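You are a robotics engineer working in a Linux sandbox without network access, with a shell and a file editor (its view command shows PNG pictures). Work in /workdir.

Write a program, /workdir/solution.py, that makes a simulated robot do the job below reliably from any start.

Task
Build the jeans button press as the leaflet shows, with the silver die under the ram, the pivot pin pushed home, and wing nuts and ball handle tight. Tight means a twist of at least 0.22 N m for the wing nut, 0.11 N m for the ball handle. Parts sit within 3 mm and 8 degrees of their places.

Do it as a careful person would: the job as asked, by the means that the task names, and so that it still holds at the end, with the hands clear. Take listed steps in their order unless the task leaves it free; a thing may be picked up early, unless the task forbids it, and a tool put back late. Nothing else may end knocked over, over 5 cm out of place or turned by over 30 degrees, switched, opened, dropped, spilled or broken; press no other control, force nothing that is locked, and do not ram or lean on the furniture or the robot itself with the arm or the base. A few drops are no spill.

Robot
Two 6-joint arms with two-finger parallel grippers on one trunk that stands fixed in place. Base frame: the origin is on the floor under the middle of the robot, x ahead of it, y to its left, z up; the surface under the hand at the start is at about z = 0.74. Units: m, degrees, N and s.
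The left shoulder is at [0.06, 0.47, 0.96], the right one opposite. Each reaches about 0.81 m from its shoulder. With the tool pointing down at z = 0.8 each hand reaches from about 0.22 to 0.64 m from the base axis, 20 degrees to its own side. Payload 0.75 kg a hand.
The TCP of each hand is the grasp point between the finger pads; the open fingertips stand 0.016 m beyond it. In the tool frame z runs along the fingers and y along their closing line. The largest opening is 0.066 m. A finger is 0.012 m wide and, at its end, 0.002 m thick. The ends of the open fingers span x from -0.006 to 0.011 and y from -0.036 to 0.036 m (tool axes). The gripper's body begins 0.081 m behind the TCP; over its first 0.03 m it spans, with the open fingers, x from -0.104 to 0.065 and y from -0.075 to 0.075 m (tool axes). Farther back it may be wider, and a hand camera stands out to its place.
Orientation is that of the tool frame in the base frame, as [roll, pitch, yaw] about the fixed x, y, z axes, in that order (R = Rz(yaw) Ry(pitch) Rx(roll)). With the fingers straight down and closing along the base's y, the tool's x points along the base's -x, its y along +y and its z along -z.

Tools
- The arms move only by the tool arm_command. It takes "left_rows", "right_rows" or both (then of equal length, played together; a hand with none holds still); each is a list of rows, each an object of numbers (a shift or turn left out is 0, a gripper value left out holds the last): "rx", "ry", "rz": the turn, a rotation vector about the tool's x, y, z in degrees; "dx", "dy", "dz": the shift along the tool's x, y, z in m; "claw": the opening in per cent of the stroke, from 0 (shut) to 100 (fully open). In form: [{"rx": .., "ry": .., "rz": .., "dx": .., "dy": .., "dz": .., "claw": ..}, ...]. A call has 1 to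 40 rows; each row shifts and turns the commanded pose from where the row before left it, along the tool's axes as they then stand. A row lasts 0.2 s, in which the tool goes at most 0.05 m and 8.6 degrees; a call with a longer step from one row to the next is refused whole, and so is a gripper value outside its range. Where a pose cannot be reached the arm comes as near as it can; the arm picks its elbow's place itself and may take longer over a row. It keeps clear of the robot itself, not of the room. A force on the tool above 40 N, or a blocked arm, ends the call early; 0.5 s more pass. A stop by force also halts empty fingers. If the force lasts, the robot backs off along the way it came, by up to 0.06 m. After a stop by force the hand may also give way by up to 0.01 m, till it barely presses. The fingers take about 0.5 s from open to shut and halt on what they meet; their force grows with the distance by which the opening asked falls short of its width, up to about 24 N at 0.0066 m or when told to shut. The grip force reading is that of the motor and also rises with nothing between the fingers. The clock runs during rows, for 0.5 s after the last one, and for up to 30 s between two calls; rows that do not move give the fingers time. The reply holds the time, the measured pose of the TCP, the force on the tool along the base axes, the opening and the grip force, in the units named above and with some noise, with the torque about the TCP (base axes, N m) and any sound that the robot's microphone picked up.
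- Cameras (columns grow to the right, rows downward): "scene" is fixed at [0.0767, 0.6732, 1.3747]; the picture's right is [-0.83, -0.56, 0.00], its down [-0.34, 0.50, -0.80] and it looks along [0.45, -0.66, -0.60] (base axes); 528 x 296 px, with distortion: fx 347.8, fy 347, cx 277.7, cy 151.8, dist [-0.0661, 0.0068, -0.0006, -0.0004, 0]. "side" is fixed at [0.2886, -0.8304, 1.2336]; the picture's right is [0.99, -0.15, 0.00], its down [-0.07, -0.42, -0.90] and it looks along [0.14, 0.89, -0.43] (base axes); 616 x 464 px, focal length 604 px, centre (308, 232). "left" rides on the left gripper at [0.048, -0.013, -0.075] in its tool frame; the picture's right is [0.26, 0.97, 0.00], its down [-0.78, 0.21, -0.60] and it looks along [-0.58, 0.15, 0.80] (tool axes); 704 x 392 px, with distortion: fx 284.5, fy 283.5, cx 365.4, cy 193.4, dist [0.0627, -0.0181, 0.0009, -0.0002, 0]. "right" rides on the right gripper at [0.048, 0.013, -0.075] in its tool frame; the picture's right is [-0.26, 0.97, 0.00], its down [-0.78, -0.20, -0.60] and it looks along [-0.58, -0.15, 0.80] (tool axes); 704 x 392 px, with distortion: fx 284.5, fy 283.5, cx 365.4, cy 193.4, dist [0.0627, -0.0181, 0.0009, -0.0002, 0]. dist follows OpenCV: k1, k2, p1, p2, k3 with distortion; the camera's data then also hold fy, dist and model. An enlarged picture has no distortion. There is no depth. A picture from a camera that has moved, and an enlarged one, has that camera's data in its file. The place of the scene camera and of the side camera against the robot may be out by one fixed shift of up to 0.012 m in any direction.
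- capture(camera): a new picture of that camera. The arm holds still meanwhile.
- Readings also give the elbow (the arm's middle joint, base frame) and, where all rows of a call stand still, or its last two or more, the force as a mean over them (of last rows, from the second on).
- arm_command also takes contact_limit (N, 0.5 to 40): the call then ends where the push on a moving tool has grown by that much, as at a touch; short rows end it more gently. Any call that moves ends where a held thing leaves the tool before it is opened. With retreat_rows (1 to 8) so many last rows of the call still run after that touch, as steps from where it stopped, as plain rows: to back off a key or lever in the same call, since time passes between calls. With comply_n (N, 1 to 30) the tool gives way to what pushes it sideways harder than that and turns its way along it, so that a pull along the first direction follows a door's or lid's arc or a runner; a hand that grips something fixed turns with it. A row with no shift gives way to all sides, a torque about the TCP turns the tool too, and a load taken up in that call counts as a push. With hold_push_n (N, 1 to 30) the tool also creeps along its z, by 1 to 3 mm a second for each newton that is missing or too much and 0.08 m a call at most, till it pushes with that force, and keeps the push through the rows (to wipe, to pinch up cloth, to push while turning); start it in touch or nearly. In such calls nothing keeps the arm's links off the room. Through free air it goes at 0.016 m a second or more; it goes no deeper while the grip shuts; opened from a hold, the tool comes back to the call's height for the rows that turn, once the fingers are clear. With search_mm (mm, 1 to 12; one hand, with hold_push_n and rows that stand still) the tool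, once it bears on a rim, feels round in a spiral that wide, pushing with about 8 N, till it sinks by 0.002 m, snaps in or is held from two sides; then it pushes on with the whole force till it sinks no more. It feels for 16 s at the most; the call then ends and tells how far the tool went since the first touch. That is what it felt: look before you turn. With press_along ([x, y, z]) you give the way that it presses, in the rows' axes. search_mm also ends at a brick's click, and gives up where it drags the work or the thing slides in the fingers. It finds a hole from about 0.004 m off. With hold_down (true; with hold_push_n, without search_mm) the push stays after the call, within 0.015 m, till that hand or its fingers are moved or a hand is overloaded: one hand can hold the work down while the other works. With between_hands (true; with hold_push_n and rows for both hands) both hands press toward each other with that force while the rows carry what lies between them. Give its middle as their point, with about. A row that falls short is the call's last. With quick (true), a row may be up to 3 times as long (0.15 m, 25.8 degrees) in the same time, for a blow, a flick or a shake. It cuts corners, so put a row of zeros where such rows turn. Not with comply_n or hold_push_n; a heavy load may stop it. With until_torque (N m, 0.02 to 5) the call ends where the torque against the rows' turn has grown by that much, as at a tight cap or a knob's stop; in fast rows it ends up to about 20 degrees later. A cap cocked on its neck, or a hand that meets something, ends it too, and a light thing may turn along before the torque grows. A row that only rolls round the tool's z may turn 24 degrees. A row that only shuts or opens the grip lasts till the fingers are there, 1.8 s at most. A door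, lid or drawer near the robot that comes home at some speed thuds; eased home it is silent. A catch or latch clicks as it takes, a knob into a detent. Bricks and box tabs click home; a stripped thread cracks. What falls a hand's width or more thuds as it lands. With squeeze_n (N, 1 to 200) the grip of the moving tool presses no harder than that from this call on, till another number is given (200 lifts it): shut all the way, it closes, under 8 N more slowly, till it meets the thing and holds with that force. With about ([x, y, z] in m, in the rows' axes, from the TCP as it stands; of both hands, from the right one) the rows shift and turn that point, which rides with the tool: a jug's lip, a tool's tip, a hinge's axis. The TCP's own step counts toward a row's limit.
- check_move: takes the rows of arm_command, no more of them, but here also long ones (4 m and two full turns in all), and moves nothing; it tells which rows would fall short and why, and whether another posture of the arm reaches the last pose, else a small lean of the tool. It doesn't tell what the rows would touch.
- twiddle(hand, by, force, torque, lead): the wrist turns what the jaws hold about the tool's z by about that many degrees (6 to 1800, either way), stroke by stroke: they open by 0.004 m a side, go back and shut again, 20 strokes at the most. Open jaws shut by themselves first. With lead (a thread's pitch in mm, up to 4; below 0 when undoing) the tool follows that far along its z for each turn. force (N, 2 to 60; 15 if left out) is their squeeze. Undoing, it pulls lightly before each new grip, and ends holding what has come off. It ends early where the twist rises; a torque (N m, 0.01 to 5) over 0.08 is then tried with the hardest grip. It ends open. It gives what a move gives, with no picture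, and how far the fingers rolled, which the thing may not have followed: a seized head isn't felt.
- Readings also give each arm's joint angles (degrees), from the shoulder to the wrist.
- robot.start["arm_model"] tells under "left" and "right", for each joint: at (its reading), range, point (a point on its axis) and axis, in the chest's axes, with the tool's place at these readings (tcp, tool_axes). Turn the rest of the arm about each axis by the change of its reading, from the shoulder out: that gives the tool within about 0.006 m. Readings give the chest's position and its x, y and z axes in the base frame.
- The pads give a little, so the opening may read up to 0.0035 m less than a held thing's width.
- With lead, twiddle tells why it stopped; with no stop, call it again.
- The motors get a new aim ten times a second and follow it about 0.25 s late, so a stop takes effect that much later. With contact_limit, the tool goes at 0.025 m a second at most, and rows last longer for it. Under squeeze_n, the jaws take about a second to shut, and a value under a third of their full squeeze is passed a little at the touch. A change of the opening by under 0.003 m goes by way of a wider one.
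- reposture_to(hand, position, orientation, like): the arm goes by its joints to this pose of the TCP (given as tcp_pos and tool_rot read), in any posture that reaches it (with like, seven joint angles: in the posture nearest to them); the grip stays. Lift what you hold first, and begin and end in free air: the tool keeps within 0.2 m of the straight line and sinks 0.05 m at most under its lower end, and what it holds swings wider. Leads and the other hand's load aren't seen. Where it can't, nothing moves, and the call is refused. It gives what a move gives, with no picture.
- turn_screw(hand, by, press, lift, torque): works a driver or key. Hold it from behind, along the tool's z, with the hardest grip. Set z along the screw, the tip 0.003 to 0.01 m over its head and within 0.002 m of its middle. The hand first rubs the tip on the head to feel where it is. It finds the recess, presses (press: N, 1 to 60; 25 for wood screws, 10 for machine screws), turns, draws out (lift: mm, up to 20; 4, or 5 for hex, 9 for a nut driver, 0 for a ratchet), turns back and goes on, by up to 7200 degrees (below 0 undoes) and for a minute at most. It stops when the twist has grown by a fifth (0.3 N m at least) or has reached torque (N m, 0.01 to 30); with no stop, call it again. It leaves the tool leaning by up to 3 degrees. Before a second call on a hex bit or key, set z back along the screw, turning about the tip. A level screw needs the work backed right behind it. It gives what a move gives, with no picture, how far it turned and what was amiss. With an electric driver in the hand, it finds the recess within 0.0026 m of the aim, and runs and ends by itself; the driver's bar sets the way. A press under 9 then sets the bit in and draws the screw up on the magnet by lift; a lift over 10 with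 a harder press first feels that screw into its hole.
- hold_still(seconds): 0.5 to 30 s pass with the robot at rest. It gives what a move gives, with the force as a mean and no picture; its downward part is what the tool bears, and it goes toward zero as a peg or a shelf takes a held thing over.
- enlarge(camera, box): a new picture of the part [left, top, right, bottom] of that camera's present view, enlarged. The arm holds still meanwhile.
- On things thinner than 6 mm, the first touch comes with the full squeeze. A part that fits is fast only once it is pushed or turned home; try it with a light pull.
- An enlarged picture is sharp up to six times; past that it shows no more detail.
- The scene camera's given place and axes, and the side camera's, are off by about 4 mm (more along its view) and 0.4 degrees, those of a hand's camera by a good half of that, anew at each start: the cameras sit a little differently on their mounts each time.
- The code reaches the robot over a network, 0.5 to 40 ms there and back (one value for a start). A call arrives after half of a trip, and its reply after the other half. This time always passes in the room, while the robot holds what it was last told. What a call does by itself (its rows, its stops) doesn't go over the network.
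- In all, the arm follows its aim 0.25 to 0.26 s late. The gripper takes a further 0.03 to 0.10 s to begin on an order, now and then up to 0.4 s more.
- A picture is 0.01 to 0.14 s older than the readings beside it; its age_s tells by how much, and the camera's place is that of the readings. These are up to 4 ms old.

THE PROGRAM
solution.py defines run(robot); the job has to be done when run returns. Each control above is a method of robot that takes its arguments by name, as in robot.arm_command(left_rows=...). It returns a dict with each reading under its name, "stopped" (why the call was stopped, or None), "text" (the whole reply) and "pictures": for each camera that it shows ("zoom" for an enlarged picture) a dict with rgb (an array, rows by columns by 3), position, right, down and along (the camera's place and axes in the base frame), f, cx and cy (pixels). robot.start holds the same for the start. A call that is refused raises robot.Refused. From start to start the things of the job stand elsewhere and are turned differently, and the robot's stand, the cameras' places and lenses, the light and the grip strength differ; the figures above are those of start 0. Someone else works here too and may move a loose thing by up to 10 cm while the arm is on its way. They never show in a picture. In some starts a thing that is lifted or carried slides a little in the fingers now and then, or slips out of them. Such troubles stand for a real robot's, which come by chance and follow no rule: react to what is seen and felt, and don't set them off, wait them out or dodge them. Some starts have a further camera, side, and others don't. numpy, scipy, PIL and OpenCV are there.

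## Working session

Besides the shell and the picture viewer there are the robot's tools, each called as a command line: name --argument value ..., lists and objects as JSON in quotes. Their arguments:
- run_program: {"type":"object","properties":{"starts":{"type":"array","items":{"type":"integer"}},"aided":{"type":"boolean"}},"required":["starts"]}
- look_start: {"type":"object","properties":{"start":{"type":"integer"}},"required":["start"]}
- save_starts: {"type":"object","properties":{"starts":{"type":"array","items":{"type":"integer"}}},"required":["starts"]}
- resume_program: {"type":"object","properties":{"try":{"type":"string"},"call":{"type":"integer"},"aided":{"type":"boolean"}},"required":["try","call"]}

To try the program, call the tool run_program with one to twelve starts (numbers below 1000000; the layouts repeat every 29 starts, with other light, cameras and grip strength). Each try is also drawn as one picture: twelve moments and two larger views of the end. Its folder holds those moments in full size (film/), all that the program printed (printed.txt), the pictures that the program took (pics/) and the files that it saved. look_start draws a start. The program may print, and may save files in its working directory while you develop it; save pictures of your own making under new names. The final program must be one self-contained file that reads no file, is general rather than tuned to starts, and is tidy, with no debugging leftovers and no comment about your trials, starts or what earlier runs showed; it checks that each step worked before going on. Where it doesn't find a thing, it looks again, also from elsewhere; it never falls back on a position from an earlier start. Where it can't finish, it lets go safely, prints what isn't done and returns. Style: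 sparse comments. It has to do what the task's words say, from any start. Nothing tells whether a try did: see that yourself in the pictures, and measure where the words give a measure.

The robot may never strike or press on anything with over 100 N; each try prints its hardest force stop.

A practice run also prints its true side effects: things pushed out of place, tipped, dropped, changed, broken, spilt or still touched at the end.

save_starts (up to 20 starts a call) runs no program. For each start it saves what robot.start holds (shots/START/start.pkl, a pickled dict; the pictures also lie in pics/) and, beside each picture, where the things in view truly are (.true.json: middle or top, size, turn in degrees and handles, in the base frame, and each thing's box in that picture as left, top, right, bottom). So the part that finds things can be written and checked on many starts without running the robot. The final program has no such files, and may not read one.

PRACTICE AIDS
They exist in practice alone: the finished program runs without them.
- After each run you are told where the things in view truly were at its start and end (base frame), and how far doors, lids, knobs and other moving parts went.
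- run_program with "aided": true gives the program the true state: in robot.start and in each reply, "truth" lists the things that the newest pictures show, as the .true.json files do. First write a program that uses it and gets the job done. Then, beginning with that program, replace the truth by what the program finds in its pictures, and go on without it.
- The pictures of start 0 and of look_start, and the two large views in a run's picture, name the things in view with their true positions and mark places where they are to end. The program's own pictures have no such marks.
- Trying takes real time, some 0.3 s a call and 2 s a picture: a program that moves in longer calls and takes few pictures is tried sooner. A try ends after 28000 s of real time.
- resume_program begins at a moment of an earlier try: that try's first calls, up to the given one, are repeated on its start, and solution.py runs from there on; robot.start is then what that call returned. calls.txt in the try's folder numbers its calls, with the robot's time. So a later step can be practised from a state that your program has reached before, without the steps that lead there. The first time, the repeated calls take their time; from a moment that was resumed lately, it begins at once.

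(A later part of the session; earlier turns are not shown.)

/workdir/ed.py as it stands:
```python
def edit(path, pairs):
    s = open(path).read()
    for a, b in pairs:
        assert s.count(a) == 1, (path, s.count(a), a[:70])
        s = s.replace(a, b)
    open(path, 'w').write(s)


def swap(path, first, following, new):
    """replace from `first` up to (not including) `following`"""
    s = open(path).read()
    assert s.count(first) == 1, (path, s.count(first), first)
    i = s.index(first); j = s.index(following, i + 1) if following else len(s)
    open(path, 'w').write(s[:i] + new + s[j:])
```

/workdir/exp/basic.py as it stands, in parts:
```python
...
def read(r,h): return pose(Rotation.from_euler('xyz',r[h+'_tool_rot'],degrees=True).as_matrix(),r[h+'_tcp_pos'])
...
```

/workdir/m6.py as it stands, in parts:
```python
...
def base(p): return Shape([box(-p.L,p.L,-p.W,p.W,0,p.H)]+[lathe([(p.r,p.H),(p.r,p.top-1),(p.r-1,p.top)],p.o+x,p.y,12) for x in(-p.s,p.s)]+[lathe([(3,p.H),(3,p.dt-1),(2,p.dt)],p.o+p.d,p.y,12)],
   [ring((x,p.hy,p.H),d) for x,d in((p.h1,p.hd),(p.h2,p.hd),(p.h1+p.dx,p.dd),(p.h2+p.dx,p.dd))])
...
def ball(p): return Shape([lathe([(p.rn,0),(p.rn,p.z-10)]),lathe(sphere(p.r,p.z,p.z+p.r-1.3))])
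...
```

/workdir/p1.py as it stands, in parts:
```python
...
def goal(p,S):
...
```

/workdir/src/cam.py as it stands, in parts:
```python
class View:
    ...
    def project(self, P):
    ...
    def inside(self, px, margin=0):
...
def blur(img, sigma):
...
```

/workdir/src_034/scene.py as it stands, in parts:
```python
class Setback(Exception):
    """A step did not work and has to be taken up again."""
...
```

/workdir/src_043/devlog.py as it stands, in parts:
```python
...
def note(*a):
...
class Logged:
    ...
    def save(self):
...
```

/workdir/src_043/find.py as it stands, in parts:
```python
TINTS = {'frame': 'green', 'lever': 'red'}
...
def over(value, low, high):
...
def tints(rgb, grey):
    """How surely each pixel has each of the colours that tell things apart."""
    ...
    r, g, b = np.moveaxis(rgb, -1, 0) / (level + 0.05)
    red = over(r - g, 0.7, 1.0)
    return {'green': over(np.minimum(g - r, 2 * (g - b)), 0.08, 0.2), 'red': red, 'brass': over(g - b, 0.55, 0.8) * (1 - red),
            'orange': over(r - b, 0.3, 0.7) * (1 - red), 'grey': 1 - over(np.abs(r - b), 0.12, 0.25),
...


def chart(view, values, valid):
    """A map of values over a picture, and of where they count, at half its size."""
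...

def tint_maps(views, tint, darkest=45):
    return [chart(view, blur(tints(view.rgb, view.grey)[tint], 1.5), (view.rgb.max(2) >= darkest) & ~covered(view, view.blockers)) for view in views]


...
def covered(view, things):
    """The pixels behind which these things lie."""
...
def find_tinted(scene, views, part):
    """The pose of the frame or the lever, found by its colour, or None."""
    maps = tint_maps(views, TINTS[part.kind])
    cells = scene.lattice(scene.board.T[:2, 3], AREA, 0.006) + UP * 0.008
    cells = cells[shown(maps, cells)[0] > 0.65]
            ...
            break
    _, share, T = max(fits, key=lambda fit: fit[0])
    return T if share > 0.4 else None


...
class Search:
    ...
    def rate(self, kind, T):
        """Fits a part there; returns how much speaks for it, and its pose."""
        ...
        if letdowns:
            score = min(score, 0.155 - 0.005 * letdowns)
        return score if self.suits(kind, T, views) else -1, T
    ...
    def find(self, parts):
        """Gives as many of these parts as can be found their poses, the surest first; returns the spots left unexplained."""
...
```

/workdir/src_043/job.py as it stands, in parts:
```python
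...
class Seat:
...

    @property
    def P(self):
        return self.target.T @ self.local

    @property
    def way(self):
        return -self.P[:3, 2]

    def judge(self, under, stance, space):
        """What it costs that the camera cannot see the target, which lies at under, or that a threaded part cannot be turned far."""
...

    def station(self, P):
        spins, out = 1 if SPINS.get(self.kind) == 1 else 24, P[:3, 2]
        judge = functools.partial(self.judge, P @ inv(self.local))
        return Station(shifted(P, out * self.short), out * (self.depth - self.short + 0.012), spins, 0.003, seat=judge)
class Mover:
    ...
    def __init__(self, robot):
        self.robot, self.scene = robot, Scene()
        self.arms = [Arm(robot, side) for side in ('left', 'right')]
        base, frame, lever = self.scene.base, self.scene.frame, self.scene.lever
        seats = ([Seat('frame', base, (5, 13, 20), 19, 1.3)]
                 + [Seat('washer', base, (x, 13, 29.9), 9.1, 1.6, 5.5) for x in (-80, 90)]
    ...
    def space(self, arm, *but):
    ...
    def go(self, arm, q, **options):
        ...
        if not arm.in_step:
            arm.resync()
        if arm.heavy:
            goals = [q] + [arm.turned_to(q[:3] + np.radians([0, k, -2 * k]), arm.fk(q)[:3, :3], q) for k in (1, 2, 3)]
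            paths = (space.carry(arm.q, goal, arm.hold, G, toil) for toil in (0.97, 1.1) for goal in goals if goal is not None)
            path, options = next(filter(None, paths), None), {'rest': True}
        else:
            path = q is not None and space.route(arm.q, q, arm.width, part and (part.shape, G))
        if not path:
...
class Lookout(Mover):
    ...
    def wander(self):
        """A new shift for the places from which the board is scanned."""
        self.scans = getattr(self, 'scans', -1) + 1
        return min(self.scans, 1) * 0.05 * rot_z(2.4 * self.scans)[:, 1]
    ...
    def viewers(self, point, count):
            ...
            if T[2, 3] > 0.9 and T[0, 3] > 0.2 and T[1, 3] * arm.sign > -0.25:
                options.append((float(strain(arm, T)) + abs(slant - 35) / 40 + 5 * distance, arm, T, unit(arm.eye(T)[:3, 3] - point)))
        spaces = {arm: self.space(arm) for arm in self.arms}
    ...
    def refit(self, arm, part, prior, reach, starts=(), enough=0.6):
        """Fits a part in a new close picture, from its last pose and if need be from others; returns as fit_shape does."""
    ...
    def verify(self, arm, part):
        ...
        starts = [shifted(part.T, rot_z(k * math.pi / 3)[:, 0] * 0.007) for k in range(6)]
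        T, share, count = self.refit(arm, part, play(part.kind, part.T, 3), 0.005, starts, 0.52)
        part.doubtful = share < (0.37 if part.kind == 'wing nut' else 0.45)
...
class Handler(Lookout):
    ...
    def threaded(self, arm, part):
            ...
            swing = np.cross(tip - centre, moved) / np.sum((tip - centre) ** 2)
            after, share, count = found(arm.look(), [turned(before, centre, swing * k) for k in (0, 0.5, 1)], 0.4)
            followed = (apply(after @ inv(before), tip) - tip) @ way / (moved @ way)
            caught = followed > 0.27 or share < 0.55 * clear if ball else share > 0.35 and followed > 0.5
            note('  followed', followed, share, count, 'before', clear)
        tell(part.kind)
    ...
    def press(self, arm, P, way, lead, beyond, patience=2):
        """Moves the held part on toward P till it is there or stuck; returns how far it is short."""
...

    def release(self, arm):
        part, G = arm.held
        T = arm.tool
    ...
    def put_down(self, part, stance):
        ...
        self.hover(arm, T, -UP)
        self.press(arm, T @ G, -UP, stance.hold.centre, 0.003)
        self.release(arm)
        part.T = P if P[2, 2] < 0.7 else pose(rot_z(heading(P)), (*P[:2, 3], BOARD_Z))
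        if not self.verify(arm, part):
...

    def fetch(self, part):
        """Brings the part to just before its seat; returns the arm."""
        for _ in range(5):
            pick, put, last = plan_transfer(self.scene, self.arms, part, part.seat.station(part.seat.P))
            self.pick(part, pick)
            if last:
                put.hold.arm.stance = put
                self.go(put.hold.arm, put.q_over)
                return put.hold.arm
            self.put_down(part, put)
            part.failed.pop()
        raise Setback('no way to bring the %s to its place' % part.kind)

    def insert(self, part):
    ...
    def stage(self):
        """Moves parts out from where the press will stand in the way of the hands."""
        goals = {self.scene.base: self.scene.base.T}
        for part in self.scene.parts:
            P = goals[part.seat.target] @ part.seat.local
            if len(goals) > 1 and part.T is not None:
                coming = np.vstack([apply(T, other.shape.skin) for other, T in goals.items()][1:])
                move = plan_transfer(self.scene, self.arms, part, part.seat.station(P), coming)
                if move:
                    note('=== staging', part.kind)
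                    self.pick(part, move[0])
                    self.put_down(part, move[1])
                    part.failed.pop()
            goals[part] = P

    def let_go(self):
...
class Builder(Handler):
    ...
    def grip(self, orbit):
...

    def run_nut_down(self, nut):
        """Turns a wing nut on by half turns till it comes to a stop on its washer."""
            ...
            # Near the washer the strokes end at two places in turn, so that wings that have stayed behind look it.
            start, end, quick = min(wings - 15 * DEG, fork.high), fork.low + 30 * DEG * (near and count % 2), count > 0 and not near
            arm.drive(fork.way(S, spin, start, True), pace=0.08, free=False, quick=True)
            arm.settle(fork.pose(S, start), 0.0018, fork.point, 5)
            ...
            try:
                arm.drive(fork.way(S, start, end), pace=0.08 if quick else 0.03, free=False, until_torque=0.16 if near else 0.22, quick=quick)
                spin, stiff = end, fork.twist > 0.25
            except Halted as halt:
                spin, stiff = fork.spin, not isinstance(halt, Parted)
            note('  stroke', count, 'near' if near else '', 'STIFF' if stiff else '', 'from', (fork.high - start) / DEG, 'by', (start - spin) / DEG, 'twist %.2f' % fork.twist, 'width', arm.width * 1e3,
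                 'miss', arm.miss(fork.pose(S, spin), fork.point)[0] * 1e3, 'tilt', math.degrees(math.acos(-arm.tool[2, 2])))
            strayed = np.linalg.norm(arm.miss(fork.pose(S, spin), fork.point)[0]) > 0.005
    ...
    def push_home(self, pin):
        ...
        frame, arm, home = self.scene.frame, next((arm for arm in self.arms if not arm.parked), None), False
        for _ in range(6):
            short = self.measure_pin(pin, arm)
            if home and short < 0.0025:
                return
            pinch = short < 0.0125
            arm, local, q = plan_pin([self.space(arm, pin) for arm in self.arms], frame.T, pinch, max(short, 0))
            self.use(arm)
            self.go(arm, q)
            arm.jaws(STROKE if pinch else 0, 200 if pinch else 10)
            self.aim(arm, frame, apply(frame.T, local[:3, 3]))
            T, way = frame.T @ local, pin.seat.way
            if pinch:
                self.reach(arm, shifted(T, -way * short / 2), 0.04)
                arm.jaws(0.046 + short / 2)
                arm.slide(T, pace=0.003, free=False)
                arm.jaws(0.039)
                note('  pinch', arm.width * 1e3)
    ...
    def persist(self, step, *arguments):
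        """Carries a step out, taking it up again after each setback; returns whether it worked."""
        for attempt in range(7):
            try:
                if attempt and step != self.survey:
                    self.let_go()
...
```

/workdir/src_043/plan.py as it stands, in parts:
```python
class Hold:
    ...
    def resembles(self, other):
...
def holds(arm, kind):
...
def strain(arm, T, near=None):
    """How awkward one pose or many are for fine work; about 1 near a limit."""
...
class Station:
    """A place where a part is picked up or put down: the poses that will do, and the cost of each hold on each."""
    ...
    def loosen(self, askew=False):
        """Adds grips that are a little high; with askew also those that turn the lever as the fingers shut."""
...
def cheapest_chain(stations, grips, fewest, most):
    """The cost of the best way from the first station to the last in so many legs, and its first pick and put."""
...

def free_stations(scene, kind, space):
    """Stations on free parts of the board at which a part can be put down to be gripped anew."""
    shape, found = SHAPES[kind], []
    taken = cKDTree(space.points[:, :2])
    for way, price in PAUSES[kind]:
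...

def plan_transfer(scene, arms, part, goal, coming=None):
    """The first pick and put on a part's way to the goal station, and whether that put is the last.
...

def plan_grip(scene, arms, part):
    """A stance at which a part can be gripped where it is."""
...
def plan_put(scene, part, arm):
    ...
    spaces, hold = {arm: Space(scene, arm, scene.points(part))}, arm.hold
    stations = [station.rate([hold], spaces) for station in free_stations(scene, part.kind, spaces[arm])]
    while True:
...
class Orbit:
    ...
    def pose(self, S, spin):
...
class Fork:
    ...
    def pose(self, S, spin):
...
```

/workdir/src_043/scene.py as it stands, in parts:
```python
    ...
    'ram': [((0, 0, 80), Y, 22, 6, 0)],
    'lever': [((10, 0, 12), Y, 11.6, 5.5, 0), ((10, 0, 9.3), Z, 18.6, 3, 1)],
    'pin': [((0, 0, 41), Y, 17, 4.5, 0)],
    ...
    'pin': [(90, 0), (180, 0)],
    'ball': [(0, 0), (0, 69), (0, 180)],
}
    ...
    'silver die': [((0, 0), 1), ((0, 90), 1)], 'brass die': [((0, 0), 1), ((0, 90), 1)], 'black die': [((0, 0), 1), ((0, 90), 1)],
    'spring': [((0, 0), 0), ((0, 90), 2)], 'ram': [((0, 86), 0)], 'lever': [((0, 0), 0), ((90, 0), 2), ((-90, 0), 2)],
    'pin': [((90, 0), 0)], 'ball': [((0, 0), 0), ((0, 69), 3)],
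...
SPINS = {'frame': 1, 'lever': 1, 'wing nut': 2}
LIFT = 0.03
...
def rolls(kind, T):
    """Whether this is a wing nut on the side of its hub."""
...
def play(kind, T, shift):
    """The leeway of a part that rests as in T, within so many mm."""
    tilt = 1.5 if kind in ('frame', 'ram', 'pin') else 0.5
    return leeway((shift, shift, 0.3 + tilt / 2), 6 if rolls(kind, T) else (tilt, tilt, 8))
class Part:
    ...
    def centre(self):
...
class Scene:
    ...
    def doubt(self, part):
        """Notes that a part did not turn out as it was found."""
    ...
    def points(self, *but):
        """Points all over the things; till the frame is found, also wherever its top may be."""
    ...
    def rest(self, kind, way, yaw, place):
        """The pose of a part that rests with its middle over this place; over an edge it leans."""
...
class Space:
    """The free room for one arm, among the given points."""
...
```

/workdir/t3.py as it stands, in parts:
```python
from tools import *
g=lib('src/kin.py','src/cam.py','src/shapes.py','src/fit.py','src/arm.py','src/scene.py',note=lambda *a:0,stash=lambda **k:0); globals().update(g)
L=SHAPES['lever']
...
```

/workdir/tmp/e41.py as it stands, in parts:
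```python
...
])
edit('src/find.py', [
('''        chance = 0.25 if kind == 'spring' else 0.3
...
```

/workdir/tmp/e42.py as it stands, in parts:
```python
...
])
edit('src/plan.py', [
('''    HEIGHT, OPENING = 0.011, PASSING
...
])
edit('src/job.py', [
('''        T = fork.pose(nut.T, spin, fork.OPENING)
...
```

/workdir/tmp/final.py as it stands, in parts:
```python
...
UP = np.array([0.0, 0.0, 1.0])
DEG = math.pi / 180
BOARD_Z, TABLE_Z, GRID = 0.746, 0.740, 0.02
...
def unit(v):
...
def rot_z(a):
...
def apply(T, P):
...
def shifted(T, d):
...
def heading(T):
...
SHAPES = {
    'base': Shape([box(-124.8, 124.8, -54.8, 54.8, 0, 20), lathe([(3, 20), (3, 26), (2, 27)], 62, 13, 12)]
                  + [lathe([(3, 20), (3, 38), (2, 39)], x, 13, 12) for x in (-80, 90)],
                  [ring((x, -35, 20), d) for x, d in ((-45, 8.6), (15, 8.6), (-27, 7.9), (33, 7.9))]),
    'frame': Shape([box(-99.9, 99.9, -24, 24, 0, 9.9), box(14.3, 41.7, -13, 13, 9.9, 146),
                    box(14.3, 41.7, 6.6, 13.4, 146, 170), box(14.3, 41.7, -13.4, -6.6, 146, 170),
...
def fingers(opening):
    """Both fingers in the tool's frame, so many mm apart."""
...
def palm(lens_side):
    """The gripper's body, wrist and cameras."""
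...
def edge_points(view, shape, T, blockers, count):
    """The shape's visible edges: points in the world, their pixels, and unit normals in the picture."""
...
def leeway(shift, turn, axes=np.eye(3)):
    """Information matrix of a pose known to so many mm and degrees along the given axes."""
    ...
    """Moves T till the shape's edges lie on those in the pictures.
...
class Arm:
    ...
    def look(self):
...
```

```bash
cd /workdir && export OMP_NUM_THREADS=1 && cat > z4.py <<'EOF'
import re,glob
for d in sorted(glob.glob('runs/043_*')):
    L=[l for l in open(d+'/notes.txt') if 'None stops so far' not in l]
    out=[];h=None
    for i,l in enumerate(L):
        if '===== silver' in l: break
        if 'Fork' in l or 'Wrench' in l: out.append('\n  '+' '.join(l.split()[1:4])+':')
        m=re.search(r'watch: off \[(.*)\]',l)
        if m: h=float(m.group(1).split()[2])
        m=re.search(r'stroke (\d+) near (STIFF)? ?from (\S+) by (\S+) twist (\S+) .*miss \[(.*)\]',l)
        if m and h is not None and h<1.0:
            a=next((x for x in L[i+1:i+4] if ' aim [' in x),None); g=next((x for x in L[i+1:i+8] if ' lag ' in x),'lag ? ?')
            v=re.findall(r'\[([^\]]*)\]',a)[1:] if a else None
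            ms=[float(x) for x in m.group(6).split()]
            out.append('h%.1f by%.0f%s m%.0f p%s/%s lag%s |'%(h,float(m.group(4)),'S' if m.group(2) else '',(ms[0]**2+ms[1]**2)**.5,v and round(sum(float(x)**2 for x in v[0].split()[:2])**.5),v and round(float(v[1].split()[2])),g.split()[2][:3]))
        m=re.search(r'twists (.*) width',l)
        if m: t=m.group(1).split(); out.append('n%d max%s'%(len(t),max(map(float,t))))
    print(d[-8:],' '.join(out))
EOF
python z4.py
```

```text
_start20 
  Fork left 21: 
  Wrench left 15: n10 max0.45 
  Fork right 30: h0.8 by230 m7 p7/-2 lag47. | h0.7 by55 m2 p0/0 lag-4. | h0.9 by-3 m4 p8/-2 lag7.0 | 
  Wrench right 21: n21 max0.48
_start21 
  Fork left 21: h0.7 by139S m2 p1/0 lag-1. | 
  Wrench left 18: n16 max0.64 
  Fork right 30: h0.8 by230 m9 p1/0 lag35. | h0.7 by200 m5 p0/0 lag18. | h0.1 by86 m3 p1/0 lag-1. | h0.2 by64S m3 p1/0 lag-3. | 
  Wrench right 21: n10 max0.48
_start22 
  Fork left 21: h0.7 by215S m3 p0/0 lag-3. | 
  Wrench left 15: n12 max0.54 
  Fork right 30: h0.7 by230 m8 p0/0 lag32. | h0.3 by75S m2 p4/-1 lag-3. | 
  Wrench right 21: n12 max0.5
_start23 
  Fork left 21: 
  Wrench left 15: n11 max0.53 
  Fork right 30: h0.7 by230 m7 p2/0 lag29. | h0.3 by200 m15 p16/-4 lag-75 | 
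  Wrench right 30: n10 max0.44
_start24 
  Fork left 18: h0.7 by28S m1 p1/0 lag-3. | 
  Wrench left 15: n11 max0.5 
  Fork right 30: h0.9 by230 m7 p1/0 lag37. | h0.7 by200 m6 p1/0 lag19. | 
  Wrench right 30: n8 max0.16 
  Fork right 33: h0.3 by93S m4 p2/0 lag-3. | 
  Wrench right 21: n15 max0.5
_start25 
  Fork left 21: h0.7 by128S m1 p1/0 lag-1. | 
  Wrench left 15: n11 max0.51 
  Fork right 33: h0.8 by185 m4 p1/0 lag-2. | h0.8 by230 m8 p5/-2 lag70. | h0.3 by77 m2 p2/0 lag-9. | h-0.1 by230 m17 p20/-4 lag-38 | 
  Wrench right 30: n21 max0.52
_start26 
  Fork left 21: h0.5 by167S m2 p0/0 lag-3. | 
  Wrench left 15: n12 max0.47 
  Fork right 33: h0.4 by200 m10 p1/0 lag46 | 
  Wrench right 30: n14 max0.41
_start27 
  Fork left 18: h0.8 by28S m1 p0/0 lag-3. | 
  Wrench left 15: n15 max0.46 
  Fork right 30: h0.9 by200 m8 p1/0 lag30. | 
  Wrench right 30: n5 max0.12 
  Fork right 33: h0.0 by102 m3 p1/0 lag1.5 | h0.2 by57S m3 p2/0 lag-7. | 
  Wrench right 21: n10 max0.52
_start28 
  Fork left 18: h0.8 by127S m0 p1/-1 lag0.4 | 
  Wrench left 15: n9 max0.43 
  Fork right 30: h0.6 by230 m8 p1/0 lag32. | h0.2 by49S m2 p1/0 lag-10 | 
  Wrench right 21: n13 max0.45
start355 
  Fork left 21: h0.9 by130S m0 p1/0 lag-4. | 
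  Wrench left 15: n11 max0.45 
  Fork right 30: h0.3 by99 m3 p1/0 lag-2. | h0.7 by185 m1 p1/0 lag-6. | h0.1 by62S m2 p1/0 lag-4. | 
  Wrench right 21: n11 max0.49
start360 
  Fork left 21: 
  Wrench left 15: n10 max0.48 
  Fork right 33: h0.6 by96 m6 p1/0 lag-3. | h0.6 by107 m6 p1/0 lag1.5 | h-0.2 by189 m14 p10/-2 lag-82 | h-0.3 by42S m3 p0/0 lag-2. | 
  Wrench right 30: n11 max0.55
start367 
  Fork left 21: h0.9 by152S m3 p1/0 lag-2. | 
  Wrench left 18: n11 max0.47 
  Fork right 30: h0.9 by184 m0 p0/1 lag-9. | h0.1 by230 m13 p7/-6 lag? |
```

```bash
cd /workdir && export OMP_NUM_THREADS=1 && cp -r src src_043b && cat >> z1.py <<'EOF'
def views_of(b,run,lo,hi):
    log,out=load_run('runs/'+run); arms={a.side:a for a in b.arms}; V=[]
    for o in out:
        if o['cam'] in arms and lo<=o['n']<=hi:
            a=arms[o['cam']]; a.take(o['state']); v=a._seen(rgb(o['pic'])); v.n=o['n']; V.append(v)
    return V
def flush(ind='   '):
    for l in g['_LOG']: print(ind,l[:220])
    g['_LOG'].clear()
EOF
cat > z5.py <<'EOF'
exec(open('z1.py').read())
b=load('runs/043_start20/state_11.pkl'); ball=b.scene.parts[12]
V=[v for v in views_of(b,'043_start20',1185,1260) if not v.dist.any()]
W=[v for v in V if v.inside(v.project(np.array([0.325,-0.042,0.76])),10)]
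print([v.n for v in W])
ball.T=None
best=[]
for tilt in (69,80,95,109,125,146,165):
  for yaw in range(0,360,20):
    T=shifted(lying('ball',(0,tilt),yaw*DEG),(0.325,-0.042,BOARD_Z))
    for reach in (0.008,0.003):
      T,s,c=fit_shape(W[:4],SHAPES['ball'],T,leeway((4,4,2),10),reach,[],120)
    best.append((round(s,2),tilt,yaw,round(math.degrees(math.acos(T[2,2]))),apply(T,(0,0,.0215))*1e3))
for r in sorted(best,key=lambda r:-r[0])[:8]: print(r)
EOF
python z5.py
```

```text
[1189, 1192, 1195, 1199, 1202, 1213, 1248, 1251]
(0.57, 146, 320, 148, array([322.5, -43.3, 759.6]))
(0.57, 165, 320, 148, array([322.5, -43.3, 759.6]))
(0.56, 125, 300, 148, array([322.5, -43.3, 759.6]))
(0.56, 146, 240, 148, array([322.5, -43.3, 759.5]))
(0.56, 146, 280, 148, array([322.5, -43.3, 759.6]))
(0.56, 146, 300, 148, array([322.5, -43.3, 759.6]))
(0.56, 165, 240, 148, array([322.5, -43.3, 759.5]))
(0.56, 165, 260, 148, array([322.5, -43.3, 759.6]))
```

```bash
cd /workdir && export OMP_NUM_THREADS=1 && cat > e50.py <<'EOF'
from ed import edit
s=open('src/plan.py').read()
a=s.index('def plan_transfer('); z=s.index('def plan_grip(')
s=s[:a]+'''class Transfer:
    """A part's way to its seat among these points. A way is its cost, and its first pick and put."""

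    EASY = 5.5

    def __init__(self, scene, arms, part, points):
        self.scene, self.kind, self.points = scene, part.kind, points
        self.spaces = {arm: Space(scene, arm, points) for arm in arms}
        self.grips = [hold for arm in arms for hold in holds(arm, part.kind)]
        for hold in self.grips:
            hold.price += 1.2 * sum(hold.resembles(other) for other in part.failed)
        P = part.T @ pose(rot_z(-math.atan(part.T[2, 0] / part.T[2, 1]))) if rolls(part.kind, part.T) else part.T
        self.first = Station(P, UP * LIFT, SPINS.get(part.kind, 24), 0.005).loosen(part.kind == 'lever').rate(self.grips, self.spaces)
        self.goal = part.seat.station().rate(self.grips, self.spaces)

    @functools.cached_property
    def pauses(self):
        return [station.rate(self.grips, self.spaces) for station in free_stations(self.scene, self.kind, self.points)]

    @functools.cached_property
    def direct(self):
        return cheapest_chain([self.first, self.goal], self.grips, 1, 1)

    def best(self):
        return self.direct if self.direct[0] <= self.EASY else cheapest_chain([self.first] + self.pauses + [self.goal], self.grips, 1, 3)

    def detour(self, first):
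        """The best way from that station that begins with a move to a free place."""
        return cheapest_chain([first] + self.pauses + [self.goal], self.grips, 2, 3)


def plan_clearing(scene, arms, part):
    """A loose part that keeps the hands from this one, and the pick and put that get it out of the way; or None."""
    loose = [other for other in scene.parts[1:] if other is not part and other.T is not None and not other.built]
    loose.sort(key=lambda other: min(math.dist(other.centre[:2], place[:2]) for place in (part.centre, part.seat.due[:3, 3])) - other.centre[2])
    for other in loose[:4]:
        _, pick, put = Transfer(scene, arms, part, scene.points(part, other)).best()
        if pick:
            hand = np.vstack([fingers(60).skin, palm(-pick.hold.arm.sign).skin])
            needed = np.vstack([apply(T, hand) for T in (pick.T, pick.entry, put.T)])
            transfer = Transfer(scene, arms, other, scene.points(other))
            transfer.points = np.vstack([transfer.points, needed[needed[:, 2] < BOARD_Z + 0.12]])
            _, pick, put = transfer.detour(transfer.first)
            if pick:
                return other, pick, put
    return None


'''+s[z:]
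open('src/plan.py','w').write(s)
edit('src/plan.py',[
('''def free_stations(scene, kind, space):
    """Stations on free parts of the board at which a part can be put down to be gripped anew."""
    shape, found = SHAPES[kind], []
    taken = cKDTree(space.points[:, :2])''','''def free_stations(scene, kind, points):
    """Stations on the board, clear of these points, at which a part can be put down to be gripped anew."""
    shape, found = SHAPES[kind], []
    taken = cKDTree(points[:, :2])'''),
("free_stations(scene, part.kind, spaces[arm])]","free_stations(scene, part.kind, spaces[arm].points)]"),
])
edit('src/scene.py',[
("'lever': [((10, 0, 12), Y, 11.6, 5.5, 0), ((10, 0, 9.3), Z, 18.6, 3, 1)],","'lever': [((10, 0, 12), Y, 11.6, 5.5, 0), ((38, 0, 9.9), Z, 19.8, 3, 1), ((25, 0, 9.9), Z, 19.8, -1, 1)],"),
("'ball': [(0, 0), (0, 69), (0, 180)],","'ball': [(0, 0), (0, 69), (0, 80), (0, 109), (0, 146), (0, 180)],"),
("'lever': [((0, 0), 0), ((90, 0), 2), ((-90, 0), 2)],","'lever': [((0, 0), 0), ((34, 0), 3), ((-34, 0), 3)],"),
("tilt = 1.5 if kind in ('frame', 'ram', 'pin') else 0.5","tilt = 1.5 if kind in ('frame', 'ram', 'pin') or kind == 'ball' and T[2, 2] < 0.9 else 0.5"),
])
edit('src/find.py',[
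("score = min(score, 0.155 - 0.005 * letdowns)","score = min(score, 0.141 + 0.01 / letdowns)"),
])
edit('src/job.py',[
('''    @property
    def way(self):
        return -self.P[:3, 2]
''','''    @property
    def due(self):
        """Where the part will sit once its target is built in."""
        return self.target.seat.due @ self.local if self.target.seat and not self.target.built else self.P

    @property
    def way(self):
        return -self.P[:3, 2]
'''),
('''    def station(self, P):
        spins, out = 1 if SPINS.get(self.kind) == 1 else 24, P[:3, 2]
''','''    def station(self):
        P, spins = self.due, 1 if SPINS.get(self.kind) == 1 else 24
        out = P[:3, 2]
'''),
('''        self.press(arm, T @ G, -UP, stance.hold.centre, 0.003)
        self.release(arm)
''','''        self.press(arm, T @ G, -UP, stance.hold.centre, 0.003)
        self.release(arm, part.kind == 'lever' and 0.7 < P[2, 2] < 0.95)
'''),
('''    def release(self, arm):
        part, G = arm.held''','''    def release(self, arm, tipping=False):
        """Lets go; with tipping, the upper finger first draws a part that stands on its edge over toward the hand."""
        part, G = arm.held'''),
('''        arm.resync()
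        arm.jaws(opening)
        note('  let go',''','''        arm.resync()
        if tipping:
            arm.jaws(arm.hold.width + 0.003)
            arm.slide(shifted(arm.tool, -unit(T[:3, 2] * (1, 1, 0)) * 0.01), pace=0.003, free=False)
        else:
            arm.jaws(opening)
        note('  let go','''),
('''        for _ in range(5):
            pick, put, last = plan_transfer(self.scene, self.arms, part, part.seat.station(part.seat.P))
            self.pick(part, pick)
            if last:
                put.hold.arm.stance = put
                self.go(put.hold.arm, put.q_over)
                return put.hold.arm
            self.put_down(part, put)
            part.failed.pop()
        raise Setback('no way to bring the %s to its place' % part.kind)
''','''        for _ in range(6):
            transfer = Transfer(self.scene, self.arms, part, self.scene.points(part))
            cost, pick, put = transfer.best()
            note('plan', part.kind, pick and (pick.hold.arm.side, pick.hold.grip[:2], round(pick.hold.pitch / DEG), pick.hold.flip), cost, put in transfer.goal.stances.values())
            if put in transfer.goal.stances.values():
                self.pick(part, pick)
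                put.hold.arm.stance = put
                self.go(put.hold.arm, put.q_over)
                return put.hold.arm
            move = (part, pick, put) if cost < math.inf else plan_clearing(self.scene, self.arms, part)
            if move is None:
                break
            self.shift(*move)
        self.scene.doubt(part)
        raise Setback('no way to bring the %s to its place' % part.kind)
'''),
('''    def fetch(self, part):''','''    def shift(self, part, pick, put):
        """Moves a part to another place on the board."""
        note('shift', part.kind, part.centre * 1e3, put.P[:3, 3] * 1e3, round(float(put.P[2, 2]), 2))
        self.pick(part, pick)
        self.put_down(part, put)
        part.failed.pop()

    def fetch(self, part):'''),
('''        goals = {self.scene.base: self.scene.base.T}
        for part in self.scene.parts:
            P = goals[part.seat.target] @ part.seat.local
            if len(goals) > 1 and part.T is not None:
                coming = np.vstack([apply(T, other.shape.skin) for other, T in goals.items()][1:])
                move = plan_transfer(self.scene, self.arms, part, part.seat.station(P), coming)
                if move:
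                    note('=== staging', part.kind)
                    self.pick(part, move[0])
                    self.put_down(part, move[1])
                    part.failed.pop()
            goals[part] = P
''','''        scene = self.scene
        for k, part in enumerate(scene.parts[1:], 1):
            coming = [apply(other.seat.due, other.shape.skin) for other in scene.parts[:k]]
            for _ in range(2 * (part.T is not None)):
                later = Transfer(scene, self.arms, part, np.vstack([scene.points(part)] + coming))
                if later.direct[0] <= later.EASY:
                    break
                cost, now = later.best()[0], Transfer(scene, self.arms, part, scene.points(part))
                sooner, pick, put = later.detour(now.first)
                note('stage?', part.kind, cost, sooner)
                if sooner < cost - 0.2:
                    self.shift(part, pick, put)
                    break
                move = cost == now.best()[0] == math.inf and plan_clearing(scene, self.arms, part)
                if not move:
                    break
                self.shift(*move)
'''),
# fork in pieces
('''            try:
                arm.drive(fork.way(S, start, end), pace=0.08 if quick else 0.03, free=False, until_torque=0.16 if near else 0.22, quick=quick)
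                spin, stiff = end, fork.twist > 0.25
            except Halted as halt:
                spin, stiff = fork.spin, not isinstance(halt, Parted)
''','''            spin, stiff = self.drive_wings(fork, S, start, end, near, count > 0 and not near)
'''),
('''            start, end, quick = min(wings - 15 * DEG, fork.high), fork.low + 30 * DEG * (near and count % 2), count > 0 and not near
''','''            start, end = min(wings - 15 * DEG, fork.high), fork.low + 30 * DEG * (near and count % 2)
'''),
('''    def run_nut_down(self, nut):''','''    def drive_wings(self, fork, S, start, end, near, quick):
        """One stroke of the fork; returns the spin at which it ended, and whether the nut was stiff.

        Near the washer it goes in pieces and ends when the fingers are pushed aside, lest a stuck nut drag the press along.
        """
        arm, path = fork.arm, fork.way(S, start, end)
        spins, size = np.linspace(start, end, len(path) + 1)[1:], 2 if near else len(path)
        for first in range(0, len(path), size):
            spin = spins[first:first + size][-1]
            try:
                arm.drive(path[first:first + size], pace=0.08 if quick else 0.03, free=False, until_torque=0.16 if near else 0.22, quick=quick)
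            except Halted as halt:
                return fork.spin, not isinstance(halt, Parted)
            aside = np.linalg.norm(arm.miss(fork.pose(S, spin), fork.point)[0][:2])
            note('    piece', (fork.high - spin) / DEG, 'twist %.2f' % fork.twist, 'aside', aside * 1e3)
            if fork.twist > 0.25 or aside > 0.0065:
                break
        return spin, fork.twist > 0.25

    def run_nut_down(self, nut):'''),
('''options.append((float(strain(arm, T)) + abs(slant - 35) / 40 + 5 * distance, arm, T, unit(arm.eye(T)[:3, 3] - point)))''',
 '''cost = float(strain(arm, T)) + abs(slant - 35) / 40 + 5 * distance + self.dice.random() * min(0.5 * self.attempt, 1.5)
                options.append((cost, arm, T, unit(arm.eye(T)[:3, 3] - point)))'''),
('''        self.arms = [Arm(robot, side) for side in ('left', 'right')]
''','''        self.arms = [Arm(robot, side) for side in ('left', 'right')]
        self.attempt, self.scans, self.dice = 0, -1, np.random.default_rng(0)
'''),
("self.scans = getattr(self, 'scans', -1) + 1","self.scans += 1"),
('''        for attempt in range(7):
            try:
                if attempt and step != self.survey:''','''        for self.attempt in range(7):
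            try:
                if self.attempt and step != self.survey:'''),
("T, share, count = self.refit(arm, part, play(part.kind, part.T, 3), 0.005, starts, 0.52)","T, share, _ = self.refit(arm, part, play(part.kind, part.T, 3), 0.005, starts, 0.52)"),
("after, share, count = found(arm.look()","after, share, _ = found(arm.look()"),
("note('  followed', followed, share, count, 'before', clear)","note('  followed', followed, share, 'before', clear)"),
])
EOF
python e50.py && grep -n "def way" -A4 src/plan.py | sed -n 6,12p; cat > z3.py <<'EOF'
exec(open('z1.py').read())
def walk(b,part):
    t=time.time()
    for _ in range(5):
        tr=Transfer(b.scene,b.arms,part,b.scene.points(part)); cost,pick,put=tr.best(); who=part
        if pick is None:
            m=plan_clearing(b.scene,b.arms,part)
            if not m: print('   NO WAY'); break
            who,pick,put=m
        h=pick.hold; last=put in tr.goal.stances.values()
        print('   ',who.kind,h.arm.side,h.grip[0],h.grip[3],round(h.pitch/DEG),h.flip,'%.1f'%cost,last,put.P[:3,3]*1e3,'%.2f'%put.P[2,2])
        if last: break
        P=put.P; who.T=P if P[2,2]<0.7 else pose(rot_z(heading(P)),(*P[:2,3],BOARD_Z))
    print('    %.0fs'%(time.time()-t))
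if __name__=='__main__':
  b=load('runs/043_start360/state_9.pkl')
  part=b.scene.lever
  for way,place,yaw in (((90,0),(0.554,0.185),-103),((-90,0),(0.554,0.185),-103),((90,0),(0.36,0.3),-30),((-90,0),(0.36,0.3),60),((90,0),(0.4,-0.15),140)):
    part.T=b.scene.rest('lever',way,yaw*DEG,np.array([*place,0.746])); print(way,place); walk(b,part)
  b=load('runs/043_start21/state_5.pkl'); walk(b,b.scene.parts[6]); walk(b,b.scene.parts[9])
  b=load('runs/043_start20/state_11.pkl'); ball=b.scene.parts[12]
  for tilt,yaw in ((146,49),(109,200),(80,100),(180,0)):
    ball.T=b.scene.rest('ball',(0,tilt),yaw*DEG,np.array([0.324,-0.043,0.746])); print('ball',tilt); walk(b,ball)
EOF
python z3.py
```

```text
--
374:    def way(self, S, start, end, passing=False):
375-        spins = np.linspace(start, end, 2 + int(abs(end - start) / (22 * DEG)))
376-        return [self.joints(S, spin, passing and spin != end) for spin in spins]
377-
378-    def wings(self, S):
(90, 0) (0.554, 0.185)
   NO WAY
    42s
(-90, 0) (0.554, 0.185)
    lever left (38, 0, 9.9) 3 -30 -1 6.2 True [471.9 167.6 914.9] 1.00
    3s
(90, 0) (0.36, 0.3)
    lever left (10, 0, 12) 5.5 10 -1 9.8 True [471.9 167.6 914.9] 1.00
    4s
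(-90, 0) (0.36, 0.3)
    lever left (38, 0, 9.9) 3 0 -1 4.0 True [471.9 167.6 914.9] 1.00
    0s
(90, 0) (0.4, -0.15)
    lever right (25, 0, 9.9) -1 180 1 14.4 False [ 363.6 -124.2  752.2] 0.83
    lever right (10, 0, 12) 5.5 0 -1 3.0 False [300.  30. 746.] 1.00
    lever left (10, 0, 12) 5.5 -10 1 0.3 True [471.9 167.6 914.9] 1.00
    11s
    ram left (0, 0, 80) 6 80 -1 inf False [352.6 252.2 751.9] 0.07
    brass die left (0, 0, 19.5) 5 50 -1 4.8 True [491.6  26.1 756.1] 1.00
    3s
    ram left (0, 0, 80) 6 50 1 0.8 True [539.2   6.1 827.7] 1.00
    0s
ball 146
    ball left (0, 0, 21.5) 7 90 1 3.3 True [499.1 112.9 928.6] 1.00
    0s
ball 109
    ball left (0, 0, 21.5) 7 90 1 2.7 True [499.1 112.9 928.6] 1.00
    1s
ball 80
    ball left (0, 0, 21.5) 7 30 1 0.7 True [499.1 112.9 928.6] 1.00
    1s
ball 180
    ball right (0, 0, 21.5) 7 130 -1 8.1 False [ 317.2 -106.1  754.5] 0.36
    ball left (0, 0, 21.5) 7 40 1 0.3 True [499.1 112.9 928.6] 1.00
    4s
```

```bash
cd /workdir && export OMP_NUM_THREADS=1 && cat > e51.py <<'EOF'
from ed import edit
edit('src/job.py',[("spins, size = np.linspace(start, end, len(path) + 1)[1:], 2 if near else len(path)","spins, size = np.linspace(start, end, len(path)), 2 if near else len(path)")])
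edit('src/scene.py',[("'lever': [((0, 0), 0), ((34, 0), 3), ((-34, 0), 3)],","'lever': [((0, 0), 0), ((90, 0), 2), ((-90, 0), 2), ((34, 0), 3), ((-34, 0), 3)],")])
EOF
python e51.py; cat > z6.py <<'EOF'
exec(open('z1.py').read())
b=load('runs/043_start360/state_9.pkl'); part=b.scene.lever; part.T=None
for lo,hi in ((1059,1066),(1067,1074),(1075,1082),(1083,1090),(1083,1149)):
    V=views_of(b,'043_start360',lo,hi); t=time.time()
    T=find_tinted(b.scene,V,part); print(lo,len(V),None if T is None else (apply(T,part.shape.middle)*1e3,T[2,:3],heading(T)/DEG),'%.0fs'%(time.time()-t)); flush()
EOF
python z6.py; python ov3.py 4 0.5 043_start360:1061,1062,1064,1065,1069,1070,1072,1073
```

```text
1059 4 (array([554.9, 185.8, 751. ]), array([ 0.,  1., -0.]), -102.5985203237543) 2s
    [0] lever (0, 0) [array([ 4., 41.]), array([ 4., 31.])]
    [0] lever (90, 0) [array([14., 69.]), array([ 4., 24.])]
1067 4 (array([557.2, 178.5, 747.7]), array([-0.1, -1. ,  0. ]), -109.1662269122457) 3s
    [0] lever (0, 0) [array([ 2., 28.]), array([ 1., 32.])]
    [0] lever (90, 0) [array([ 2., 32.]), array([ 2., 26.])]
    [0] lever (-90, 0) [array([ 3., 28.]), array([ 4., 43.])]
1075 4 (array([555.6, 184.7, 749.1]), array([ 0.,  1., -0.]), -103.08565163350616) 3s
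    [0] lever (0, 0) [array([ 3., 29.]), array([ 2., 28.])]
    [0] lever (90, 0) [array([ 4., 66.]), array([ 3., 44.])]
    [0] lever (-90, 0) [array([ 2., 28.]), array([ 2., 26.])]
1083 4 None 3s
    [0] lever (0, 0) [array([ 3., 31.]), array([ 2., 29.])]
    [0] lever (90, 0) [array([ 2., 32.]), array([ 2., 26.])]
    [0] lever (-90, 0) [array([ 2., 28.]), array([ 3., 39.])]
1083 46 None 2s
```

View /workdir/tmp/ov.png

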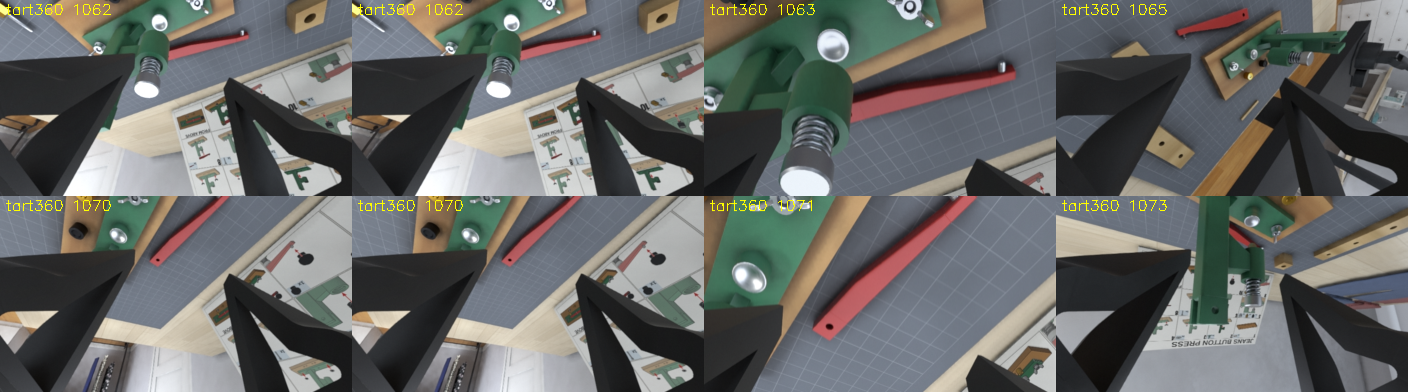

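```bash
cd /workdir && export OMP_NUM_THREADS=1 && cat > e52.py <<'EOF'
from ed import edit
edit('src/find.py',[
('''def tint_maps(views, tint, darkest=45):
    return [chart(view, blur(tints(view.rgb, view.grey)[tint], 1.5), (view.rgb.max(2) >= darkest) & ~covered(view, view.blockers)) for view in views]
''','''def tint_maps(views, tint, darkest=45, screens=()):
    """Maps of a colour; they count wherever it is light enough, and behind the screens only where the colour shows."""
    maps = []
    for view in views:
        values = blur(tints(view.rgb, view.grey)[tint], 1.5)
        maps.append(chart(view, values, (view.rgb.max(2) >= darkest) & ~covered(view, view.blockers) & ~(covered(view, screens) & (values < 0.5))))
    return maps
'''),
('''    maps = tint_maps(views, TINTS[part.kind])
''','''    maps = tint_maps(views, TINTS[part.kind], screens=[(other.shape, other.T, 0) for other in scene.parts if other.built])
'''),
])
EOF
python e52.py; cat >> z6.py <<'EOF'
V=views_of(b,'043_start360',1059,1074); T=find_tinted(b.scene,V[:4],part); tiles=[]
for v in [v for v in V if v.n in (1063,1071)]:
    U=fit_shape([v],part.shape,T,leeway(3,1),0.005,[(p.shape,p.T,0) for p in b.scene.things(part)])[0]
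    im=cv2.resize(v.rgb,None,fx=2,fy=2,interpolation=cv2.INTER_CUBIC)
    for q in (edge_points(v,part.shape,U,[],300)[1]+.5)*2-.5: cv2.circle(im,(int(q[0]*16),int(q[1]*16)),14,(0,255,255),-1,cv2.LINE_AA,4)
    tiles.append(im)
Image.fromarray(np.hstack([tiles[0][100:600,400:1400],tiles[1][50:750,350:1150][:500]])).save('tmp/ov.png')
Image.fromarray(tiles[1][150:750,350:1050]).save('tmp/ov2.png')
EOF
python z6.py
```

```text
1059 4 (array([554.9, 185.8, 751. ]), array([ 0.,  1., -0.]), -102.59887042457314) 2s
    [0] lever (0, 0) [array([ 5., 31.]), array([ 6., 41.])]
    [0] lever (90, 0) [array([ 5., 24.]), array([17., 69.])]
1067 4 (array([557.2, 178.5, 747.7]), array([-0.1, -1. ,  0. ]), -109.16622691224144) 3s
    [0] lever (0, 0) [array([ 3., 28.]), array([ 2., 32.])]
    [0] lever (90, 0) [array([ 6., 62.]), array([ 4., 31.])]
    [0] lever (-90, 0) [array([ 3., 31.]), array([ 6., 43.])]
1075 4 (array([555.6, 184.7, 749.1]), array([ 0.,  1., -0.]), -103.08360743147028) 3s
    [0] lever (0, 0) [array([ 4., 27.]), array([ 3., 31.])]
    [0] lever (90, 0) [array([ 6., 66.]), array([ 2., 21.])]
    [0] lever (-90, 0) [array([ 3., 32.]), array([ 4., 41.])]
1083 4 (array([554.8, 184.6, 750. ]), array([-0.,  1., -0.]), -102.50190359649692) 3s
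    [0] lever (0, 0) [array([ 4., 29.]), array([ 4., 31.])]
    [0] lever (90, 0) [array([ 6., 65.]), array([ 5., 39.])]
    [0] lever (-90, 0) [array([ 5., 28.]), array([ 5., 39.])]
1083 46 (array([554.3, 186. , 752.1]), array([-0.,  1., -0.]), -102.4386787235005) 16s
    [0] lever (0, 0) [array([ 5., 32.]), array([ 4., 33.])]
    [0] lever (90, 0) [array([ 4., 32.]), array([ 7., 66.])]
    [0] lever (-90, 0) [array([ 6., 45.]), array([ 5., 29.])]
```

View /workdir/tmp/ov2.png

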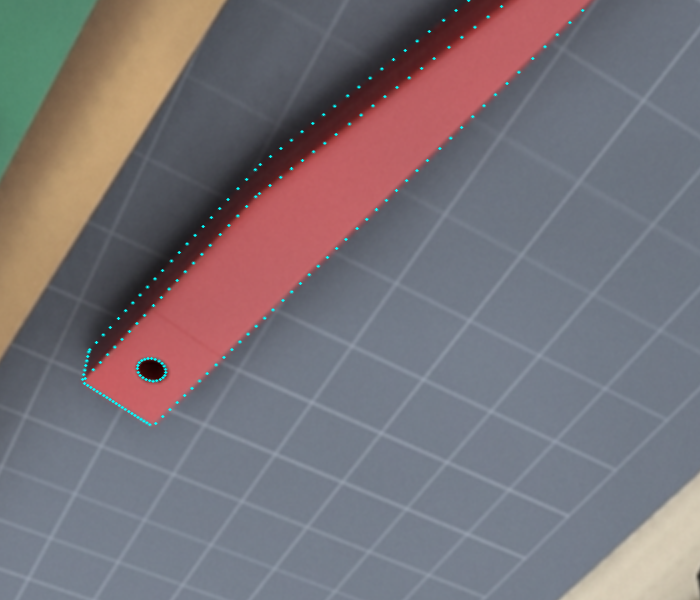

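```bash
cd /workdir && export OMP_NUM_THREADS=1 && cat > e53.py <<'EOF'
from ed import edit
edit('src/find.py',[
("    red = over(r - g, 0.7, 1.0)\n","    red = np.maximum(over(r - g, 0.7, 1.0), over(r - g, 0.5, 0.7) * (1 - over(g - b, 0.1, 0.2)))\n"),
("    _, share, T = max(fits, key=lambda fit: fit[0])\n    return T if share > 0.4 else None","    _, share, T = max(fits, key=lambda fit: fit[0] * fit[1])\n    return T if share > 0.4 else None"),
])
EOF
python e53.py; sed -i '/^V=views_of/,$d' z6.py; python z6.py | grep -v "(0, 0)"; cat > z7.py <<'EOF'
exec(open('z1.py').read())
import glob
tiles=[]
for d in sorted(glob.glob('runs/043_*')):
    b=load(d+'/state_survey.pkl'); V=views_of(b,d[5:],1,70); part=b.scene.lever; T0=part.T; part.T=None; t=time.time()
    T=find_tinted(b.scene,V,part); print(d[-8:],len(V),(T-T0)[:3,3]*1e3,'%.0fs'%(time.time()-t),g['_LOG'][-1][-70:]); g['_LOG'].clear()
    v=max((v for v in V if v.dist.any()),key=lambda v:v.inside(v.project(np.array([b.scene.base.centre,apply(T0,part.shape.middle)])),20).sum())
    im=v.rgb.copy(); m=tints(v.rgb,v.grey)['red']; im[m>0.5]=(0,255,255); tiles.append(cv2.resize(im,None,fx=.5,fy=.5))
Image.fromarray(np.vstack([np.hstack(tiles[i:i+4]) for i in range(0,12,4)])).save('tmp/ov.png')
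EOF
python z7.py
```

```text
1059 4 (array([554.9, 185.8, 751. ]), array([ 0.,  1., -0.]), -102.59852032375473) 3s
    [0] lever (90, 0) [array([40., 69.]), array([10., 31.])]
1067 4 (array([555.3, 184.9, 749.2]), array([ 0.,  1., -0.]), -103.17173409473483) 3s
    [0] lever (90, 0) [array([21., 39.]), array([26., 62.])]
    [0] lever (-90, 0) [array([16., 37.]), array([10., 31.])]
1075 4 (array([555.6, 184.7, 749.1]), array([ 0.,  1., -0.]), -103.08360743147085) 4s
    [0] lever (90, 0) [array([27., 66.]), array([17., 37.])]
    [0] lever (-90, 0) [array([12., 32.]), array([13., 35.])]
1083 4 (array([554.8, 184.6, 750. ]), array([-0.,  1., -0.]), -102.5031369084207) 3s
    [0] lever (90, 0) [array([17., 35.]), array([26., 65.])]
    [0] lever (-90, 0) [array([12., 27.]), array([18., 39.])]
1083 46 (array([554.3, 186. , 752.1]), array([-0.,  1., -0.]), -102.43867872350118) 17s
    [0] lever (90, 0) [array([15., 29.]), array([30., 66.])]
    [0] lever (-90, 0) [array([19., 44.]), array([15., 29.])]
_start20 45 [0. 0. 0.] 5s [0] lever (0, 0) [array([26., 56.]), array([34., 70.])]
_start21 45 [ 0.1 -0.1 -0.2] 6s [0] lever (0, 0) [array([25., 49.]), array([43., 73.])]
_start22 46 [-0. -0.  0.] 5s [0] lever (0, 0) [array([40., 70.]), array([22., 47.])]
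_start23 43 [-0. -0.  0.] 16s [0] lever (-90, 0) [array([17., 40.]), array([14., 31.])]
_start24 45 [ 0.1 -0.  -0.1] 5s [0] lever (0, 0) [array([35., 71.]), array([23., 40.])]
_start25 46 [-0.  -0.   0.1] 6s [0] lever (0, 0) [array([45., 68.]), array([15., 31.])]
_start26 44 [-0. -0.  0.] 6s [0] lever (0, 0) [array([39., 74.]), array([31., 57.])]
_start27 43 [0. 0. 0.] 5s [0] lever (0, 0) [array([22., 42.]), array([42., 72.])]
_start28 43 [0. 0. 0.] 6s [0] lever (0, 0) [array([47., 71.]), array([12., 28.])]
start355 45 [-0.  0.  0.] 6s [0] lever (0, 0) [array([37., 70.]), array([22., 45.])]
start360 43 [-0.  0. -0.] 13s [0] lever (-90, 0) [array([15., 36.]), array([14., 30.])]
start367 43 [ 0. -0.  0.] 7s [0] lever (0, 0) [array([23., 45.]), array([43., 73.])]
```

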